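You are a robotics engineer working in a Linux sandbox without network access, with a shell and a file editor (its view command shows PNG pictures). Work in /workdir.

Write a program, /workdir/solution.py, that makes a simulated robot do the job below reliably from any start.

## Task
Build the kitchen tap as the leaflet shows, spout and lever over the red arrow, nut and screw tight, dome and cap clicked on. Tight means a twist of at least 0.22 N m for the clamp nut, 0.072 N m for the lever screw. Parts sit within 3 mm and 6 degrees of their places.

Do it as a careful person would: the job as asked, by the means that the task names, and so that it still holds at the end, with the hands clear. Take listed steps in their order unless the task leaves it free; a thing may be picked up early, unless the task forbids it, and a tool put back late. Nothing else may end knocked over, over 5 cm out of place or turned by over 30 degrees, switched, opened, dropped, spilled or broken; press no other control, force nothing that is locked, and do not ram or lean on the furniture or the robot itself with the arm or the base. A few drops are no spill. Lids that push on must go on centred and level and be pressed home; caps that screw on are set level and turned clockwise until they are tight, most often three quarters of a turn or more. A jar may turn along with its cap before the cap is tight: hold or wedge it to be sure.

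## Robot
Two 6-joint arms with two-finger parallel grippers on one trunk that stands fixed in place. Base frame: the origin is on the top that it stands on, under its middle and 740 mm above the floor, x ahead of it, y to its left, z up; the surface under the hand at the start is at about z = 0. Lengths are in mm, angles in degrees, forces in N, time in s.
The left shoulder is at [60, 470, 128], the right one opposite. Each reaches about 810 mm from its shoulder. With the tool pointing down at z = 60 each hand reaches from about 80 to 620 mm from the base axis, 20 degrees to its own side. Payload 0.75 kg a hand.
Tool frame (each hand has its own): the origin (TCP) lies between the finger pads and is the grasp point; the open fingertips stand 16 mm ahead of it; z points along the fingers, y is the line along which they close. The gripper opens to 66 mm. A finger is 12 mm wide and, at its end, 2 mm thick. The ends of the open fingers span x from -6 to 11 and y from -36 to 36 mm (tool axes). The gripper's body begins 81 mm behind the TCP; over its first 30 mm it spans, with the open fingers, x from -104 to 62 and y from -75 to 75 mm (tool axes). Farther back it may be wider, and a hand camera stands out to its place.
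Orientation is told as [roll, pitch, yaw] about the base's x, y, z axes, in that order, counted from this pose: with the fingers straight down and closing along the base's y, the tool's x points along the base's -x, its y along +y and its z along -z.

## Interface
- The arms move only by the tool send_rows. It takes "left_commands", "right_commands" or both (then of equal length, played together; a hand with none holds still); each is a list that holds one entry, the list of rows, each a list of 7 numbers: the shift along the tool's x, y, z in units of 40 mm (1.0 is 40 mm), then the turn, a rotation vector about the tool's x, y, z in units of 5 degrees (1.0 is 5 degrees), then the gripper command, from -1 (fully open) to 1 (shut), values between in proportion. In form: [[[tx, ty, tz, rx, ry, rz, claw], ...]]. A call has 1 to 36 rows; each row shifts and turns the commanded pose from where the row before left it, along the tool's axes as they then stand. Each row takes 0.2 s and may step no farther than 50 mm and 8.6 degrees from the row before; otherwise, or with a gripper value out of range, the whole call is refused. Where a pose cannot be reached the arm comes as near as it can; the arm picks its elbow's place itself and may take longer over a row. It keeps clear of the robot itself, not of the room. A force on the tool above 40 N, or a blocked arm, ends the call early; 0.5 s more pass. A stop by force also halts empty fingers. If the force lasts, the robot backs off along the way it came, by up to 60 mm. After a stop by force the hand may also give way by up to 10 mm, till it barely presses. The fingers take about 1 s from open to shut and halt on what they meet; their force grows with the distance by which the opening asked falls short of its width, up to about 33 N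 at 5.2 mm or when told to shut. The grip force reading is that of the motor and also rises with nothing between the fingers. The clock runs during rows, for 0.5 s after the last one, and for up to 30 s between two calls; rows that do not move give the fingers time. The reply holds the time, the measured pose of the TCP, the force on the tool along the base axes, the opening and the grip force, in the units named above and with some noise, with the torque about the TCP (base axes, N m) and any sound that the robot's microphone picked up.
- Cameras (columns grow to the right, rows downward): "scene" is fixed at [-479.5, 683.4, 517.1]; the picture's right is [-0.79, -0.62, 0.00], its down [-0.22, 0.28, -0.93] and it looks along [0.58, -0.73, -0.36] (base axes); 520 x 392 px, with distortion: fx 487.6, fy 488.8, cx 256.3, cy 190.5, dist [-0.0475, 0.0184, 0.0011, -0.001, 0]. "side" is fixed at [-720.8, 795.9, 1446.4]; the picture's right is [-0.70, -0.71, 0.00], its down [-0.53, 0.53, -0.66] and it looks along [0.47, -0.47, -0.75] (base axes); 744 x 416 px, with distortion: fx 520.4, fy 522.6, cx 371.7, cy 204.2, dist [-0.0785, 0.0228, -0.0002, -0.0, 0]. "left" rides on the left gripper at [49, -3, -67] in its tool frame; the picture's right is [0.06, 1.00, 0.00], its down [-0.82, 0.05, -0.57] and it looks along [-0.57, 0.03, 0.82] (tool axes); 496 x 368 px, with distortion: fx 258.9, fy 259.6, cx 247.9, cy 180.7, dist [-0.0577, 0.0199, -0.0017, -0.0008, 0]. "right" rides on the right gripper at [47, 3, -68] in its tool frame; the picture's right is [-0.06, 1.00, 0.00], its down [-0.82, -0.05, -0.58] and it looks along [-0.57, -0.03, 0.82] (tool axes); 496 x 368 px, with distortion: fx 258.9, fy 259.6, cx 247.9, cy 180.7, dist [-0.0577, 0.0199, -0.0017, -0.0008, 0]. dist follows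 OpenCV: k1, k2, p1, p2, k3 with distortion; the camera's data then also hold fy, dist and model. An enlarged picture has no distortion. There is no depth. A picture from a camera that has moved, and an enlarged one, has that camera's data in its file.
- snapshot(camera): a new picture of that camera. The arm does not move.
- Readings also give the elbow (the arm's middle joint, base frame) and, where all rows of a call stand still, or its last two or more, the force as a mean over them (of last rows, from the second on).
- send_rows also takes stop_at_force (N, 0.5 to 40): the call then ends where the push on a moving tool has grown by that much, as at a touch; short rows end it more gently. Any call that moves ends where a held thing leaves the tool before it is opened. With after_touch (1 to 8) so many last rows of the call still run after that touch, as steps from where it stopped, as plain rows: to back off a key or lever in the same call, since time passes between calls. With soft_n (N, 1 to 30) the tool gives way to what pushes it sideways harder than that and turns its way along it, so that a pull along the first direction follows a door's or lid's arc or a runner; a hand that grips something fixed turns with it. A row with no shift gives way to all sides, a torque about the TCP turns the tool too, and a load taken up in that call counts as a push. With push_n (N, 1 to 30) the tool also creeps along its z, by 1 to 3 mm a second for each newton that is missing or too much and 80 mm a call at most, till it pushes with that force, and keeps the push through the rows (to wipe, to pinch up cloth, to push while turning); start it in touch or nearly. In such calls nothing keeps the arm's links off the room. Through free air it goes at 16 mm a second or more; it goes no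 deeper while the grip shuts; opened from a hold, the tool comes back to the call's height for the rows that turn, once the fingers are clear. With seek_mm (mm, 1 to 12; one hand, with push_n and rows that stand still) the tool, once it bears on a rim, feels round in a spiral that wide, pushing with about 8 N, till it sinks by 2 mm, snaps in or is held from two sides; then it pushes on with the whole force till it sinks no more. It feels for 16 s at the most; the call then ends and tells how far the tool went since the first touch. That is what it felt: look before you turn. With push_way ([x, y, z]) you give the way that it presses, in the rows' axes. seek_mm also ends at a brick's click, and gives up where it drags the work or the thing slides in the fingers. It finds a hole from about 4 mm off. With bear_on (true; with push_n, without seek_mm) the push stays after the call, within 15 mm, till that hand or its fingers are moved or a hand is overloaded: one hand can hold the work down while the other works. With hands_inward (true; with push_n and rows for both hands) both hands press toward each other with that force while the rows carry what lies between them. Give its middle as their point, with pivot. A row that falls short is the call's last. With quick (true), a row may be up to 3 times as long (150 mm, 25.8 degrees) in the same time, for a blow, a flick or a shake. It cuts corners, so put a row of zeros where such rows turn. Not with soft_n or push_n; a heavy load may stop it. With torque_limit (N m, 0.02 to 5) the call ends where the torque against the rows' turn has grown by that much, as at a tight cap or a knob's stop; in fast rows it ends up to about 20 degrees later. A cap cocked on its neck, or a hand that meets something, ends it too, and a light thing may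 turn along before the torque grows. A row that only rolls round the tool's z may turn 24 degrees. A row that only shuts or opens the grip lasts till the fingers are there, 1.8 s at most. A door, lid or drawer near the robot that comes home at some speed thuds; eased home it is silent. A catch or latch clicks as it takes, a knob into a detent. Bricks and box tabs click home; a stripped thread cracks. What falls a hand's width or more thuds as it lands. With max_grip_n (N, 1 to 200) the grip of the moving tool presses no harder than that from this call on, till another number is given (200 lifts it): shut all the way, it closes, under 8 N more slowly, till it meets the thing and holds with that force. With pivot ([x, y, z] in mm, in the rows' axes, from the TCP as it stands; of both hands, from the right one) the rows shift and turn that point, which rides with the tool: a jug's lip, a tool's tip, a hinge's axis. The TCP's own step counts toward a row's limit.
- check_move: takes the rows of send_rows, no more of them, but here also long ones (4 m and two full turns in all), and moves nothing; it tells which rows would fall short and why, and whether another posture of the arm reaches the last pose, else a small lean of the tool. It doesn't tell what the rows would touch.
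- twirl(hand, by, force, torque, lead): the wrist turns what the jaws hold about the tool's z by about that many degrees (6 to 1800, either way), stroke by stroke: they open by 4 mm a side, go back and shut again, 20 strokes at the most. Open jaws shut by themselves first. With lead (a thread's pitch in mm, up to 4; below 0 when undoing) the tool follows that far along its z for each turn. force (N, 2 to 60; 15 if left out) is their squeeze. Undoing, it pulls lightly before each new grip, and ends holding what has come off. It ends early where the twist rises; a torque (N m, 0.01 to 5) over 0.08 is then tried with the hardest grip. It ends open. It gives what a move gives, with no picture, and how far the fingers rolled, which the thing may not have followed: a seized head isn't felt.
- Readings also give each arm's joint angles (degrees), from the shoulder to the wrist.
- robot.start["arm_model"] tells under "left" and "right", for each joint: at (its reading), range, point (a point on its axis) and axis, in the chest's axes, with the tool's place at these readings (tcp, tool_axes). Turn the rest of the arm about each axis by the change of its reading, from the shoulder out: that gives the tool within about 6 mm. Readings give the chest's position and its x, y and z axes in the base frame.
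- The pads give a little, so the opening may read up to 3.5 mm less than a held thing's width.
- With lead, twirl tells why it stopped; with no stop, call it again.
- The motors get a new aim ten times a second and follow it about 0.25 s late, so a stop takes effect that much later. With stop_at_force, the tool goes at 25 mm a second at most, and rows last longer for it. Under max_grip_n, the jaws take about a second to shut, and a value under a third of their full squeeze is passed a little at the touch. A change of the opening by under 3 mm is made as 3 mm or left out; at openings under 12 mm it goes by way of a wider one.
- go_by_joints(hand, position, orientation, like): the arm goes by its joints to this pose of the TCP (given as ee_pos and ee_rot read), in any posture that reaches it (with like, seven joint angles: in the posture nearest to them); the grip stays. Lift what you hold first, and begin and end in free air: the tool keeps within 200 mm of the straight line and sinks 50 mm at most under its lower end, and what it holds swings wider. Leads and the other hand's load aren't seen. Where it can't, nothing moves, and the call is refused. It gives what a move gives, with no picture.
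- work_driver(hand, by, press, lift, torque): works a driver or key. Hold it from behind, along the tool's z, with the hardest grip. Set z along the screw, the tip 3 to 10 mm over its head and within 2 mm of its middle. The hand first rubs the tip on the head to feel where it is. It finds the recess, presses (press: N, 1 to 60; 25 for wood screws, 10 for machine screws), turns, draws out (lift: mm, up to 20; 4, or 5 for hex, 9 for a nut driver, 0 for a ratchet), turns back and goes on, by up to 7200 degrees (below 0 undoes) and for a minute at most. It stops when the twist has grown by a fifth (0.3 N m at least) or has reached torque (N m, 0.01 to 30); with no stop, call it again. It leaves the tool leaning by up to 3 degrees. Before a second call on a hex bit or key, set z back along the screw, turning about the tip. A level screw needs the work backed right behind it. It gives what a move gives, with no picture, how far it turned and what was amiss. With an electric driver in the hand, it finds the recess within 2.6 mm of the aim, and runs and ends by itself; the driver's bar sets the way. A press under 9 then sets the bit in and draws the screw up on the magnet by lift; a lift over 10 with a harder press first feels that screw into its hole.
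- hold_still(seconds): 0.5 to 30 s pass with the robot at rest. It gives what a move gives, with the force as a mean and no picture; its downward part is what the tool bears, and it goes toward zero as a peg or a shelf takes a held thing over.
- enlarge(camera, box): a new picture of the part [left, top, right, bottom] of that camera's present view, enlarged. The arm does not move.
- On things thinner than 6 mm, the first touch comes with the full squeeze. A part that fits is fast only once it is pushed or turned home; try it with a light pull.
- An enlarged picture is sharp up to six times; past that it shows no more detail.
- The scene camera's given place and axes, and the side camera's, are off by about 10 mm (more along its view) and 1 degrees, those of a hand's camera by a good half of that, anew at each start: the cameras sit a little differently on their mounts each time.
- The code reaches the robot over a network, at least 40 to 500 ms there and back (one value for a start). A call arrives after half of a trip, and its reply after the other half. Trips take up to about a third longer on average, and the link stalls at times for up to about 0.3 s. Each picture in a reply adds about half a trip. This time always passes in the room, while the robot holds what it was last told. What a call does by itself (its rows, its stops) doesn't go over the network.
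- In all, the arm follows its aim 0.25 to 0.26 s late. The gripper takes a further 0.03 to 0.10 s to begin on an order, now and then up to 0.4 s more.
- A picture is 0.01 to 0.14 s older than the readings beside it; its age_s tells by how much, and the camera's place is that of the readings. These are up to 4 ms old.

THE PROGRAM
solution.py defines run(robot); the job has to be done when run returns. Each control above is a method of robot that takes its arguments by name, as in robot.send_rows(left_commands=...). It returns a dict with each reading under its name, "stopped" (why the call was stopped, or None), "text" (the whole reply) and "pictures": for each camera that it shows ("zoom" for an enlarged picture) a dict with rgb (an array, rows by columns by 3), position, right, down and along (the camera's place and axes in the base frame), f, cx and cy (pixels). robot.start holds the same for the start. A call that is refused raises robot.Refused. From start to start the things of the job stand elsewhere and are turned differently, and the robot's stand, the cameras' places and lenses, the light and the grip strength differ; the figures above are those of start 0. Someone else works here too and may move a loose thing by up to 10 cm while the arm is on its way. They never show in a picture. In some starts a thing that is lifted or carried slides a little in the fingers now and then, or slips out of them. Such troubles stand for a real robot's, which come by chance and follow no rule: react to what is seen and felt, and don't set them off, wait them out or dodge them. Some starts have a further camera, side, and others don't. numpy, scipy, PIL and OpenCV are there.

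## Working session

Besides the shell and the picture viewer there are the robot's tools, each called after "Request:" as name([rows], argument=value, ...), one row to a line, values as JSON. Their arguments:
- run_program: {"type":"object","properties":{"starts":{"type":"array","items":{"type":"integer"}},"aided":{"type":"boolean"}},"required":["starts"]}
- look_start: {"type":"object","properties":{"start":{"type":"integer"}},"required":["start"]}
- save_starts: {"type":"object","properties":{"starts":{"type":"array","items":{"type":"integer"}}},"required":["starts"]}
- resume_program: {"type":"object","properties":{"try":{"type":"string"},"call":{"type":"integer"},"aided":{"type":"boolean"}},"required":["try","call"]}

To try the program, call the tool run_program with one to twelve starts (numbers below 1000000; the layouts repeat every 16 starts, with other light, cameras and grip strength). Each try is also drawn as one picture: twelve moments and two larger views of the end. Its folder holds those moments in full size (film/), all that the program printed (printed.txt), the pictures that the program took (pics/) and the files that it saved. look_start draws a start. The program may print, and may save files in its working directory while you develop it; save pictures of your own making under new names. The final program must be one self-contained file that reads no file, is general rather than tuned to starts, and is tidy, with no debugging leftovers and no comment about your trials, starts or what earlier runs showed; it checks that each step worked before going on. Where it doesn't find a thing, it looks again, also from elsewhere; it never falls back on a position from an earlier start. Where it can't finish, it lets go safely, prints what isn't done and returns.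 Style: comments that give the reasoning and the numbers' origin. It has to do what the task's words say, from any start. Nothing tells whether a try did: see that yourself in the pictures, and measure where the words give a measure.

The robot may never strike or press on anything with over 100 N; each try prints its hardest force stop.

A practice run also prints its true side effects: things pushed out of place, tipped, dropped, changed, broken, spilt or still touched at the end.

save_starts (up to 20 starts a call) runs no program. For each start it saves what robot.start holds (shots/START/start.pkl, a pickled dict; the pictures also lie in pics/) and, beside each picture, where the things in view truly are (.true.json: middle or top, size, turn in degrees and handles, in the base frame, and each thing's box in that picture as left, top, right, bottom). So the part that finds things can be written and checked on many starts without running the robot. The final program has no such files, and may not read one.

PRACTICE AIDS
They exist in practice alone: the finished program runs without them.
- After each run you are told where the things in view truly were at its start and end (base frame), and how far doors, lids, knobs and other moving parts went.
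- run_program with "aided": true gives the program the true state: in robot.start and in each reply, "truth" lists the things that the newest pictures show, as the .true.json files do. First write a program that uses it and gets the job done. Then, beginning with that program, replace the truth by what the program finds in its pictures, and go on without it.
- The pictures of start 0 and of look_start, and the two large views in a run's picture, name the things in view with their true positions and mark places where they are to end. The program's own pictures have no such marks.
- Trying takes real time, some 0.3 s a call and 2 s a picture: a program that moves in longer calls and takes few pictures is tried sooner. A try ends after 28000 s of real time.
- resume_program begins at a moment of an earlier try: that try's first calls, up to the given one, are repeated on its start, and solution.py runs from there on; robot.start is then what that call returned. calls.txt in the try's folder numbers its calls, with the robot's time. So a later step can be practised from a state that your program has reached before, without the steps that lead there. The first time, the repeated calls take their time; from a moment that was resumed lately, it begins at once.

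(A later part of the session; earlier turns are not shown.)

```bash
cd /workdir && cat dev/x15.py dev/x5.py dev/aid.py dev/dbg.py dev/tr.py dev/pv.py; cat src/30_arm.py
```

```text
trace(Job, 'peer_at_tap', 'rake_out', 'any_place', 'feel_screw')
_fa = fit_askew
def fit_askew(views, part, home):
    D.quiet += 1
    try: f = _fa(views, part, home)
    finally: D.quiet -= 1
    for v in views: D.views[v.index]['fits'] = [(part.name, f.pose, f.share, f.count)]
    log('ASKEW', [v.index for v in views], part.name, short(f), 'true', tr(part)); return f
_po = Job.put_on
D.dropped = set()
def put_on(c, part):
    if not hasattr(D, 'rng'): D.rng = np.random.default_rng(int(abs(c.robot.start['pictures']['scene']['position'][0]) * 1000))
    if part in D.dropped or D.rng.random() > CHANCE.get(part, 0):
        D.dropped.add(part); return _po(c, part)
    D.dropped.add(part); arm = c.fitter
    goals = c.ways_home(part, arm.held); off = compass(D.rng.uniform(0, 360)) * D.rng.uniform(0, 4)
    c.hover(arm, shift(off + Z * (level_with_top(part) - 10 - part.seat)) @ goals[0] @ inv(arm.held), 24)
    at = (arm.tool @ arm.held)[:3, 3] - c.stand[:3, 3]
    arm.grip(part.span + 12, rest=8); arm.slipped = True
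    peek(c)
    log('DROP', part.name, 'from', r1(at), tr(part), f'#{D.calls}')
    raise Trouble(f'test: let go of the {part.name}')
Job.put_on = put_on
CHANCE = {BASE_RING: .6, SPOUT: .3, SLIP_RING: .6, CARTRIDGE: .4, NUT: .7, DOME: .8, LEVER: .7, SCREW: .7, CAP: 1}
trace(Job, 'inspect', 'search', 'survey', 'relook', 'point', 'bearing', 'put_aside', 'clear_away', 'map_bench', 'stand_back')
D.quiet = 0
_log = log
def log(*a):
    if not (D.quiet and str(a[0]).startswith('fit v')): _log(*a)
_bo, _fl, _wh, _id = best_of, fit_lying, with_heading, identify
def fit_lying(*a):
    D.quiet += 1
    try: return _fl(*a)
    finally: D.quiet -= 1
def best_of(view, fits):
    D.quiet += 1
    try: p, f = _bo(view, fits)
    finally: D.quiet -= 1
    D.views[view.index]['fits'] = [(p.name, f.pose, f.share, f.count)]
    log(f'BEST v{view.index}', p.name, short(f), 'mark', r1(apply(f.pose, p.mark)), 'true', tr(p), [(q.name[:4], round(float(g.share), 2)) for q, g in sorted(fits, key=lambda i: -i[1].share)[:3]])
    return p, f
def with_heading(view, part, T):
    D.quiet += 1
    try: r = _wh(view, part, T)
    finally: D.quiet -= 1
    if part.period == 360: log('heading', short(r))
    return r
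_lg = Job.let_go
def let_go(c, arm, *a):
    if D.truth and arm.part in (SCREW, CAP) and arm.tool[2, 3] > 100: arm.look([apply(c.stand, Z * 168)], 22); log('pic', len(D.views) - 1, tr(arm.part))
    _lg(c, arm, *a)
Job.let_go = let_go
_st = Job.straddle
def straddle(c, part, T):
    _st(c, part, T)
    if D.truth and part is SCREW: c.fitter.look([c.home(part)[:3, 3] + Z * 5], 25); log('pic', len(D.views) - 1, tr(part))
Job.straddle = straddle
def main(robot):
    real_run(robot); log('FINAL', [tr(p) for p in (SPOUT, LEVER, SCREW, CAP)], {p.name: round(float(t), 3) for p, t in D.cell.twists.items()}, D.cell.faults)
NAMES = {'base ring': (BASE_RING, (0, 0, 5)), 'tap spout': (SPOUT, (83, 0, 42.5)), 'slip ring': (SLIP_RING, (0, 0, 2.7)), 'tap cartridge': (CARTRIDGE, (-1.5, 0, 33)),
         'clamp nut': (NUT, (0, 0, 7)), 'dome cover': (DOME, (0, 0, 12.3)), 'tap lever': (LEVER, (33, 0, 9)), 'lever screw': (SCREW, (0, 0, -5)), 'lever cap': (CAP, (0, 0, 5.2))}
def true_pose(t): return shift(t['centre']) @ turn(Z * (t['yaw'] + 180)) @ turn(Y * t['tilt']) @ shift(-np.array(NAMES[t['name']][1], float))
def refresh(c):
    c.robot.snapshot(camera='scene'); D.views.append(dict(side='scene', clock=D.clock))
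    for n, (p, _) in NAMES.items():
        if p not in c.fitted and n in D.truth: c.places[p] = true_pose(D.truth[n])
def tr(part):
    t = [D.truth.get(n) for n, (p, _) in NAMES.items() if p is part][0]
    return t and (t['centre'], wrap(t['yaw'] + 180), t['tilt'], t['foot_top_z'])
def aided_survey(c):
    for n, (p, _) in NAMES.items():
        if n in D.truth: c.places[p] = true_pose(D.truth[n])
    d = np.array(D.truth['cross screwdriver']['centre']) * [1, 1, 0]; t = D.truth['leaflet']; s = c.stand[:3, 3]
    leaf = grid(np.arange(-210, 211, 8), 0, np.arange(0, 266, 8)); leaf[:, 1] = -97 + leaf[:, 2] * 0.5
    c.clutter = np.vstack([apply(shift(np.array(t['centre']) * [1, 1, 0]) @ turn(Z * t['yaw']), leaf), Prism(20, 0, 212, '').skin() + d, Prism(box(-22, 22, 45), 0, 70, '').skin() + d,
        Prism(box(-22, 22, 45), 0, 25, '').skin() + d + [0, 45, 0], Prism(box(-20, 20, 20), 0, 52, '').skin() + s + [65, 350, 0], Prism(box(-14, 14, 28), 0, 10, '').skin() + s + [-60, 260, 0]])
def peek(c, point=None, r=70):
    """the fixed scene camera, enlarged on the tap"""
    p = c.robot.start['pictures']['scene']; d = (apply(c.stand, Z * 130) if point is None else point) - p['position']; z = d @ p['along']
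    u = np.array([p['cx'] + p['f'] * (d @ p['right']) / z, p['cy'] + p['f'] * (d @ p['down']) / z]); h = max(r * p['f'] / z, 33) * np.array([1.33, 1]); S = np.array(p['rgb'].shape[1::-1])
    u = np.clip(u, h, S - h); c.robot.enlarge(camera='scene', box=[int(v) for v in (*(u - h), *(u + h))]); D.views.append(dict(side='scene', clock=D.clock)); log('peek', len(D.views) - 1)
def quick_scan():
    def scan(self, arm, spots):
        for spot in spots:
            self.travel(arm, next(self.clear_viewpoints(arm, np.r_[spot, 0], (365, 400), (24, 16)))); self.overviews.append(arm.picture((0, 0), (1, 1)))
    Cell.scan = scan

# ======== development only ========
import pickle, os, time, traceback
np.set_printoptions(precision=2, suppress=True, linewidth=220)
class D:
    f = None; clock = 0; n = 0; truth = {}; depth = 0; L = []; views = []; calls = 0; cell = None; text = ''; snaps = {}
def log(*a):
    if D.f is None: D.f = open('trace.txt', 'w')
    print(f'{D.clock:6.1f}', ' ' * D.depth, *a, file=D.f, flush=True)
def r1(v): return np.round(np.asarray(v, float), 1)
def ps(T): return f'{r1(T[:3, 3])} h{heading(T):.1f} l{lean(T):.1f}'
class Log:
    def __init__(s, robot):
        s.r = robot; s.start = robot.start; s.Refused = robot.Refused; s.add('start', {}, robot.start)
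    def add(s, name, kw, r):
        q = {k: v for k, v in r.items() if k not in ('pictures', 'text')}
        q['pictures'] = {c: {k: v for k, v in p.items() if k != 'rgb'} for c, p in r.get('pictures', {}).items()}
        D.L.append((name, kw, q)); D.clock = r.get('clock', D.clock); D.calls += 1
        for t in r.get('truth', []): D.truth[t['name']] = t
        if name not in ('start', 'enlarge', 'snapshot'):
            ex = [l for l in r['text'].split('\n') if not l.startswith(('left_', 'right_', 'chest', 'clock', 'stops so')) and 'joints allow' not in l]
            if ex: log('>>', name, ' | '.join(ex)[:420])
    def __getattr__(s, name):
        def f(**kw):
            c = D.cell
            if c: D.snaps[D.calls] = dict({a.side: (a.aim.copy(), a.opening, a.part and a.part.name, a.held) for a in c.arms}, places={p.name: T for p, T in c.places.items()}, done=[p.name for p in c.done])
            r = getattr(s.r, name)(**kw); s.add(name, kw, r); return r
        return f
def short(a):
    if isinstance(a, Arm): return a.side
    if isinstance(a, Part): return a.name
    if isinstance(a, Fit): return f'Fit({ps(a.pose)} s{a.share:.2f} n{a.count})'
    if isinstance(a, np.ndarray): return ps(a) if a.shape == (4, 4) else str(r1(a)) if a.size < 8 else '..'
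    if isinstance(a, (float, np.floating)): return f'{a:.2f}'
    if isinstance(a, (int, bool, str, np.bool_, np.integer, type(None))): return str(a)
    if isinstance(a, tuple) and len(a) < 4: return '(' + ','.join(short(x) for x in a) + ')'
    return '.'
def trace(cls, *names, enter=True):
    for name in names:
        def make(fn, name):
            def g(self, *a, **k):
                head = f'{name}({",".join(short(x) for x in a)})'
                if enter: log(head, f'#{D.calls}'); D.depth += 1
                try: r = fn(self, *a, **k)
                except Trouble as e: log('!!', name, e); raise
                finally: D.depth -= enter
                if not enter: log(head, '->', short(r))
                elif r is not None: log(name, '->', short(r))
                return r
            return g
        if hasattr(cls, name): setattr(cls, name, make(getattr(cls, name), name))
def draw(view, outline, T, camera=None, hidden=None, text='', im=None):
    o = Overlay(view, view.camera if camera is None else camera, outline, view.fingers() if hidden is None else hidden)
    im = view.rgb[:, :, ::-1].copy() if im is None else im
    _, at, _, _ = o.lay(T); _, found, _, cl = o.match(T, 2)
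    for a, f, c in zip(at, found, cl): cv2.circle(im, tuple(np.round(a * 8).astype(int)), 7, (0, 255, 0) if c > 0 and np.linalg.norm(a - f) < 1.5 else (255, 0, 255), -1, cv2.LINE_AA, 3)
    cv2.putText(im, text, (3, 360), 0, .45, (0, 0, 255))
    return im
_picture = Arm.picture
def picture(self, *a):
    v = _picture(self, *a); v.index = len(D.views)
    D.views.append(dict(side=self.side, q=v.q, width=v.width, f=v.f, centre=v.centre, clock=D.clock, truth=dict(D.truth), part=self.part and self.part.name, held=self.held))
    return v
Arm.picture = picture
_fit_part = fit_part
def fit_part(view, part, *a, **k):
    fit = _fit_part(view, part, *a, **k)
    log(f'fit v{view.index}', part.name, short(fit)); D.views[view.index].setdefault('fits', []).append((part.name, fit.pose, fit.share, fit.count))
    return fit
_nudge = Arm.nudge
def nudge(self, move, twist=(0, 0, 0), point=TIP, *a, **k):
    before = apply(self.tool, point); r = _nudge(self, move, twist, point, *a, **k)
    log('.', r1(move), r1(twist), 'got', r1(apply(self.tool, point) - before), 'at', r1(apply(self.tool, point)), 'F', np.round(self.force), 'M', np.round(self.moment, 2), 'w', self.width)
    return r
Arm.nudge = nudge
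_settle = Arm.settle
def settle(self, T, point=TIP, *a, **k):
    n = D.calls; r = _settle(self, T, point, *a, **k); m = self.miss(T, point)
    log('settle', r, D.calls - n, r1(m[0]), r1(m[1])); return r
Arm.settle = settle
trace(Calibration, 'add_stand', 'add_fingers', enter=False)
def save():
    c = D.cell
    pickle.dump(D.L, open('log.pkl', 'wb'))
    pickle.dump(dict(snaps=D.snaps, overviews=[v.index for v in c.overviews], details=[v.index for v in c.details], views=D.views, errors={a.side: a.errors for a in c.arms}, stand=c.calibration and c.stand, clutter=c.clutter,
                     places={p.name: T for p, T in c.places.items()}), open('state.pkl', 'wb'))
_init = Cell.__init__
def init(self, robot): D.cell = self; _init(self, robot)
Cell.__init__ = init
real_run = globals().get('run')
def run(robot):
    t = time.process_time()
    try: main(Log(robot))
    except Exception: log(traceback.format_exc()); print("CRASH", traceback.format_exc()[-100:])
    finally: log('cpu', round(time.process_time() - t)); save()
trace(Job, 'take', 'bring', 'set_down', 'let_go', 'put_on', 'tighten', 'straddle', 'pull_tight', 'recover', 'locate', 'tamp', 'align')
trace(Arm, 'press')
_poise = Arm.poise
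def poise(self, T, point):
    n = D.calls; _poise(self, T, point); m = self.miss(T, point); log('poise', r1(apply(T, point)[2]), 'n', D.calls - n, 'miss', r1(m[0]), r1(m[1]), 'F', np.round(self.force))
Arm.poise = poise
_grip = Arm.grip
def grip(self, *a, **k): _grip(self, *a, **k); log('grip', r1(a), k.get('max_grip_n', ''), 'w', self.width, 'F', np.round(self.force), 'tip', r1(apply(self.tool, TIP * Z)))
Arm.grip = grip
_sink = Arm.sink
def sink(self, T, point, step, force):
    n = D.calls; r = _sink(self, T, point, step, force); m = self.miss(T, point)
    log('sink', r1(apply(T, point)[2]), 'n', D.calls - n, 'miss', r1(m[0]), r1(m[1]), 'F', np.round(self.force)); return r
Arm.sink = sink
_roll = Arm.roll
def roll(self, a, *b, **k):
    r = _roll(self, a, *b, **k); log('roll' if abs(a) > 5 else '. [roll]', r1(a), 'q6', r1(self.q[5]), 'tw', round(self.twist, 3), 'tip', r1(apply(self.tool, TIP * Z) - D.cell.stand[:3, 3]), 'F', np.round(self.force), 'w', self.width); return r
Arm.roll = roll
_ch = Handling.check_hold
def check_hold(self, arm):
    h = arm.held; r = _ch(self, arm); log('hold change', r1(to_six(inv(h) @ arm.held)), 'w', arm.width, 'true', tr(arm.part)); return r
Handling.check_hold = check_hold
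_measure = Job.measure
def measure(self, part):
    try: r = _measure(self, part); log('RESULT', part.name, ps(r), tr(part), self.fitter.heard); return r
    except Trouble: log('RESULT', part.name, 'none', tr(part)); raise
Job.measure = measure
_install = Job.install
def install(self, part): log('=====', part.name, tr(part), f'#{D.calls}'); return _install(self, part)
Job.install = install
"""pv.py cols scale RUN idx[r].. RUN idx.. -> v/a.png: pictures by view index, with their fits drawn"""
from ol import *
def views(run):
    S=pickle.load(open(run+'/state.pkl','rb')); L=pickle.load(open(run+'/log.pkl','rb'))
    for c,p in L[0][2]['pictures'].items(): p['rgb']=cv2.imread(f'{run}/pics/000_{c}.png')[:,:,::-1]
    rb=Dummy(); rb.start=L[0][2]; arms={s:Arm(rb,s) for s in('left','right')}
    for s,a in arms.items(): a.set_errors(S['errors'][s])
    files=sorted([f for f in glob.glob(run+'/pics/*.png') if not os.path.basename(f).startswith('000')],key=lambda f:int(os.path.basename(f).split('_')[0])); out=[]
    for d,f in zip(S['views'],files):
        v=View.__new__(View); v.__dict__.update(d); v.rgb=np.ascontiguousarray(cv2.imread(f)[:,:,::-1]); v.arm=arms.get(d['side']); v.part=BYNAME.get(d.get('part')); v.size=np.array(v.rgb.shape[1::-1]); v.index=len(out); v.file=f; v.screens=[]; out.append(v)
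    S['arms']=arms; S['robot']=rb
    return S,out
BYNAME={p.name:p for p in PARTS}
if __name__=='__main__':
    ims=[]
    if os.path.exists('v/a.png'): os.remove('v/a.png')
    for i in sys.argv[3:]:
        if '_' in i: S,vs=views('runs/'+i); run=i; continue
        v=vs[int(i.rstrip('r'))]; im=v.rgb[:,:,::-1].copy()
        for n,T,s,c in ([] if i.endswith('r') else sorted(getattr(v,'fits',[]),key=lambda f:-f[2]*f[3])[:1]):
            if n in BYNAME: draw(v,BYNAME[n].outline,T,hidden=v.fingers(BYNAME[n]),im=im)
        cv2.putText(im,f'{run[9:]}:{v.index} t{v.clock:.0f}',(3,14),0,.5,(0,0,255)); ims.append(cv2.resize(im,(496,368)))
    mont(ims,'v/a.png',int(sys.argv[1]),float(sys.argv[2]))


# ---------------------------------------------------------------- one arm

# What the readings do not know: the base's tilt and shift, the six joints' zero errors, and the
# camera's tilt and shift on its mount. These are their likely sizes, from the robot's description.
ERROR_SPREAD = np.array([0.6] * 3 + [4.0] * 3 + [1.2, 1.0, 1.0, 3.0, 2.5, 3.0] + [0.6] * 3 + [6, 6, 12])
FULL_OPENING = 66.0
SHOULDER = np.eye(6)[1]
GIVE = np.array([4, 6, 7, 4, 3.2, 8])  # each joint stays within so many degrees of its command, even under load
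TOUCH = 6.5  # friction alone makes Fz read up to 4 N while the hand sinks
TIP = np.array([3.7, 0, 15.8])  # midway between the fingertips, which end a little off the tool's axis


def camera_pose(picture):
    axes = np.array([picture["right"], picture["down"], picture["along"]]).T
    return pose(Rotation.from_matrix(axes).as_matrix(), picture["position"])


class Arm:
    """Moves one arm by true poses. q holds the joint angles as read, aim those commanded."""

    def __init__(self, robot, side):
        self.robot, self.side = robot, side
        self.chain = Chain(robot.start, side)
        self.lens = robot.start["pictures"][side]
        self.told_mount = inv(self.chain.tool) @ camera_pose(self.lens)
        self.set_errors(np.zeros(len(ERROR_SPREAD)))
        self.heard, self.slipped = "", False
        self.knocks = []
        self.read(robot.start)
        self.aim, self.slack = self.q.copy(), True  # slack: the shoulder may be anywhere in its play
        self.opening = FULL_OPENING
        self.part, self.held = None, None  # what is in the fingers, and its pose in the tool's frame

    def set_errors(self, errors):
        self.errors = errors
        self.base = shift(self.chain.shoulder) @ from_six(errors[:6]) @ shift(-self.chain.shoulder)
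        self.zeros = errors[6:12]
        self.mount = self.told_mount @ from_six(errors[12:])

    def tool_at(self, q):
        return self.base @ self.chain.forward(q + self.zeros)

    @property
    def tool(self):
        return self.tool_at(self.q)

    @property
    def clicked(self):
        return "snap" in self.heard or "click" in self.heard

    @property
    def by_faces(self):
        """Whether the part is held by its top and its foot, and not by its wall."""
        return abs(self.held[1, 2]) > 0.7

    @property
    def holding(self):
        if self.part is None or self.slipped:
            return False
        return abs(self.width + 1 - (self.part.corners[:, 2].max() if self.by_faces else self.part.span)) < 4

    @property
    def twist(self):
        """The torque against a clockwise turn. About the tool's own axis, only the last joint's friction shows."""
        return -self.moment @ self.chain.forward(self.q)[:3, 2]

    def solve(self, T, spare=3.0):
        """Joint readings at which the tool truly has this pose, or None."""
        q = self.chain.inverse(inv(self.base) @ T)
        q = None if q is None else q - self.zeros
        return q if self.chain.allows(q, spare) else None

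    def joints_from(self, told):
        """Poses are reported finer than joint angles, except where the elbow is nearly straight."""
        q = self.chain.inverse(told)
        return q if q is not None and np.abs(q - self.q).max() < 3 else self.q

    def joints_of(self, picture):
        return self.joints_from(camera_pose(picture) @ inv(self.told_mount))

    def read(self, reply):
        side = self.side
        self.q = np.array(reply[side + "_joint angles"])[JOINTS]
        attitude = Rotation.from_euler("xyz", reply[side + "_ee_rot"], degrees=True).as_matrix()
        self.q = self.joints_from(pose(attitude, reply[side + "_ee_pos"]) @ DOWN)
        self.force = np.array(reply.get(side + "_mean force", reply[side + "_force"]))
        self.moment = np.array(reply[side + "_moment"])
        self.width = reply[side + "_width"]
        self.heard += reply.get("heard", "")

    def steps(self, path):
        poses = [self.chain.forward(q) for q in path]
        return np.array([to_six(inv(a) @ b) for a, b in zip(poses, poses[1:])])

    def send(self, aims, speed=40.0, rest=0, **options):
        """Command a line of joint angles at so many mm a row. Returns why it ended early, or None."""
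        path = [self.aim]
        for aim in aims:
            last = path[-1]
            turns, shifts = np.linalg.norm(self.steps(np.linspace(last, aim, 9)).reshape(8, 2, 3), axis=2).max(0) * 8
            size = max(shifts, 5.5 * turns, 5.5 * np.abs(aim - last).max())
            count = max(1, math.ceil(size / speed))  # 40 mm go with 7.3 degrees, under a row's 50 and 8.6
            path += list(np.linspace(last, aim, count + 1)[1:])
        return self.play(self.steps(path + [path[-1]] * rest), path[-1], **options)

    def play(self, steps, aim, **options):
        self.slack = True
        claw = 1 - 2 * self.opening / FULL_OPENING
        rows = [np.r_[step[3:] / 40, step[:3] / 5, claw].tolist() for step in steps]
        for first in range(0, len(rows), 36):
            reply = self.robot.send_rows(**{self.side + "_commands": [rows[first:first + 36]]}, **options)
            self.read(reply)
            why = (reply["stopped"] or "out of reach" * ("out of reach" in reply["text"])).split(";")[0]
            if why:
                self.aim = self.q.copy()  # the robot does the same
                self.slipped |= "left the tool" in why
                if not any(harmless in why for harmless in ("left the tool", "torque", "out of reach")):
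                    self.knocks.append(why)
                return why
        self.aim = aim
        if (np.abs(aim - self.q) > GIVE).any():  # near a joint's end, or near itself, the robot drops rows without a word
            self.resync()
            return "it fell short"
        return None

    def roll(self, angle, step=20, **options):
        """Turn the last joint alone, clockwise as seen along the fingers; its reading then falls."""
        count = max(1, math.ceil(abs(angle) / step))
        return self.play([np.r_[0, 0, angle / count, 0, 0, 0]] * count, self.aim - np.eye(6)[5] * angle, **options)

    def hoist(self, q):
        """A command that leaves the tool no lower than q has it, whichever way the shoulder came."""
        return q - SHOULDER * math.hypot(*(apply(self.tool_at(q), self.chain.wrist_in_tool) - self.chain.shoulder)[:2]) / 200

    def follow(self, path):
        """Go through these joint angles, in free air."""
        why = self.send([self.hoist(q) for q in path], 28 if self.part else 40)
        if why and self.part and self.slipped:
            raise Trouble(f"the {self.part.name} slipped out of the fingers")
        if why:
            raise Trouble(f"the {self.side} arm was stopped on its way: {why}")

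    def levers(self, point):
        """How the tool turns and a point of it moves for a degree of each joint."""
        at, columns = apply(self.tool, point), []
        for link, axis, on_axis in zip(self.chain.links(self.q + self.zeros), self.chain.axes, self.chain.points):
            axis = (self.base @ link)[:3, :3] @ axis
            columns.append(np.r_[axis, np.radians(cross(axis, at - apply(self.base @ link, on_axis)))])
        return np.array(columns).T

    def change_for(self, move, twist=(0, 0, 0), point=TIP):
        """The change of joint angles that shifts a point of the tool and turns the tool about it."""
        at = apply(self.tool, point)
        now, then = (self.chain.inverse(inv(self.base) @ T @ self.tool)
                     for T in (np.eye(4), shift(at + move) @ turn(twist) @ shift(-at)))
        if now is None or then is None:
            raise Trouble(f"the {self.side} arm is at the end of its reach")
        return wrap(then - now)

    def but_shoulder(self, change, point):
        """The change of the other joints that comes nearest to doing the same."""
        levers = self.levers(point) * np.c_[[1, 1, 1, 2, 2, 0.5]]
        return np.insert(np.linalg.lstsq(np.delete(levers, 1, 1), levers @ change, rcond=None)[0], 1, 0)

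    def nudge(self, move, twist=(0, 0, 0), point=TIP, speed=6.0):
        """A fine move that never takes the shoulder back.

        On the forward side of its play the shoulder's friction bears a push; on the other side
        it gives way at once and tilts the tool.
        """
        change = self.change_for(move, twist, point)
        if change[1] < 0:
            change = self.but_shoulder(change, point)
        if self.slack:
            change[1] += max(0, self.q[1] - self.aim[1] - 0.4)
        why = self.send([self.aim + change], speed)
        self.slack = False
        return why

    def miss(self, T, point=TIP):
        return apply(T, point) - apply(self.tool, point), rotvec(T @ inv(self.tool))

    def settle(self, T, point=TIP, across=0.5, upright=2.0, tries=14):
        """Come down on a pose from above, till a point of the tool is within so many mm of its place."""
        for _ in range(tries):
            move, twist = self.miss(T, point)
            if math.hypot(*move[:2]) < across and move[2] > -upright and np.linalg.norm(twist) < 0.6 + across / 2:
                return True
            gain = 0.8 if move[2] < -8 else 0.55
            move[2] = min(0, move[2] + 1.2)  # the arm creeps on by that much
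            if self.nudge(move * gain, twist * gain, point) or self.force[2] > 2 * TOUCH:
                raise Trouble(f"the {self.side} hand met something on its way down")
        return False

    def sink(self, T, point, step, force):
        """Lower a point of the tool onto its place in T, or till Fz reads that force. Returns the mm left."""
        behind = 0.0
        while True:
            move, twist = self.miss(T, point)
            if move[2] > -0.5 or self.force[2] > force or behind > 4 + force / 2 or math.hypot(*move[:2]) > 5:
                return -move[2]
            down = min(step, 0.3 - move[2])
            aside = (move - move.clip(-0.2, 0.2)).clip(-1.2, 1.2) / 2  # a stuck joint that is pushed on jumps
            if self.nudge(np.r_[aside[:2], -down], twist.clip(-1, 1) * 0.3, point):
                return -self.miss(T, point)[0][2]
            behind = max(0.0, 0.9 * behind + down - (self.miss(T, point)[0][2] - move[2]))

    def press(self, point, force):
        """Bear straight down till Fz reads that force. Shoulder and elbow give about 0.25 degrees per N m."""
        for _ in range(12):
            if self.force[2] > force - 1 or self.clicked:
                break
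            torques = -np.degrees(self.levers(point)[5]) / 1000 * min(6, force - self.force[2])
            if self.send([self.aim + torques * [0, 0.12, 0.25, 0, 0, 0]], 4):
                break

    def slide(self, move):
        """Move the tool along the bench, while the robot keeps it bearing down lightly."""
        aims = [self.aim + self.change_for(move * share) for share in (0.25, 0.5, 0.75, 1)]
        self.send(aims, 3, push_n=4, push_way=(-self.tool[2, :3]).tolist())
        self.resync()

    def relax(self):
        """Stop pushing; otherwise the hand would plunge as the fingers open."""
        self.send([self.q - 0.6 * SHOULDER], 6)

    def poise(self, T, point):
        """Bring a point of the tool to rest at its place in T, from a few mm off.

        In the middle of its play the shoulder does not creep. The elbow still sticks and slips,
        so the place has to hold for two calls running.
        """
        self.send([np.where(SHOULDER, (self.q + self.hoist(self.q)) / 2, self.aim)], 12)
        was_there = False
        for _ in range(18):
            move = self.miss(T, point)[0]
            if move[2] < 0 and self.force[2] > TOUCH:
                move[2] = 0
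            there = math.hypot(*move[:2]) < 1.2 and abs(move[2]) < 0.8
            if there and was_there:
                break
            step, was_there = (move / 2).clip(-1, 1) * (not there), there
            self.send([self.aim + self.but_shoulder(self.change_for(step, point=point), point)], 6)

    def lift(self, rise):
        path = raised(self, self.q, self.tool[2, 3] + rise, 12)
        return self.send([self.hoist(q) for q in path[1:]], 14)

    def grip(self, opening, rest=3, **options):
        self.opening = float(np.clip(opening, 0, FULL_OPENING))
        self.send([], rest=rest, **options)

    def resync(self):
        """After the robot's own routines the command is unknown; only this call sets it outright."""
        aim = self.q - 0.6 * SHOULDER
        T = self.chain.forward(aim)
        attitude = Rotation.from_matrix((T @ DOWN)[:3, :3]).as_euler("xyz", degrees=True)
        with contextlib.suppress(self.robot.Refused):
            self.read(self.robot.go_by_joints(hand=self.side, position=T[:3, 3].tolist(), orientation=attitude.tolist(),
                                              like=np.insert(aim, 2, 0).tolist()))
            self.aim = aim

    def picture(self, low, high):
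        """An enlarged picture of the view between two corners, given as shares of its size."""
        box = np.round(np.array([low, high]) * self.lens["rgb"].shape[1::-1]).astype(int)
        return View(self, self.robot.enlarge(camera=self.side, box=box.ravel().tolist())["pictures"]["zoom"])

    def look(self, points, margin=10.0):
        """A picture enlarged on these points, with a margin in mm."""
        size = np.array(self.lens["rgb"].shape[1::-1])
        seen = apply(inv(self.tool @ self.mount), np.atleast_2d(points))
        depth = np.maximum(seen[:, 2:], 20)
        flat = seen[:, :2] / depth
        flat = flat * (1 + self.lens["dist"][0] * np.minimum((flat ** 2).sum(1, keepdims=True), 1))
        at, pad = [self.lens["cx"], self.lens["cy"]] + self.lens["f"] * flat, self.lens["f"] * margin / depth
        low, high = ((at - pad).min(0) / size).clip(0, 1), ((at + pad).max(0) / size).clip(0, 1)
        half = max((high - low).max(), 1 / 6) / 2  # no detail is gained past six times
        middle = np.clip((low + high) / 2, half, 1 - half)
        return self.picture(middle - half, middle + half)
```

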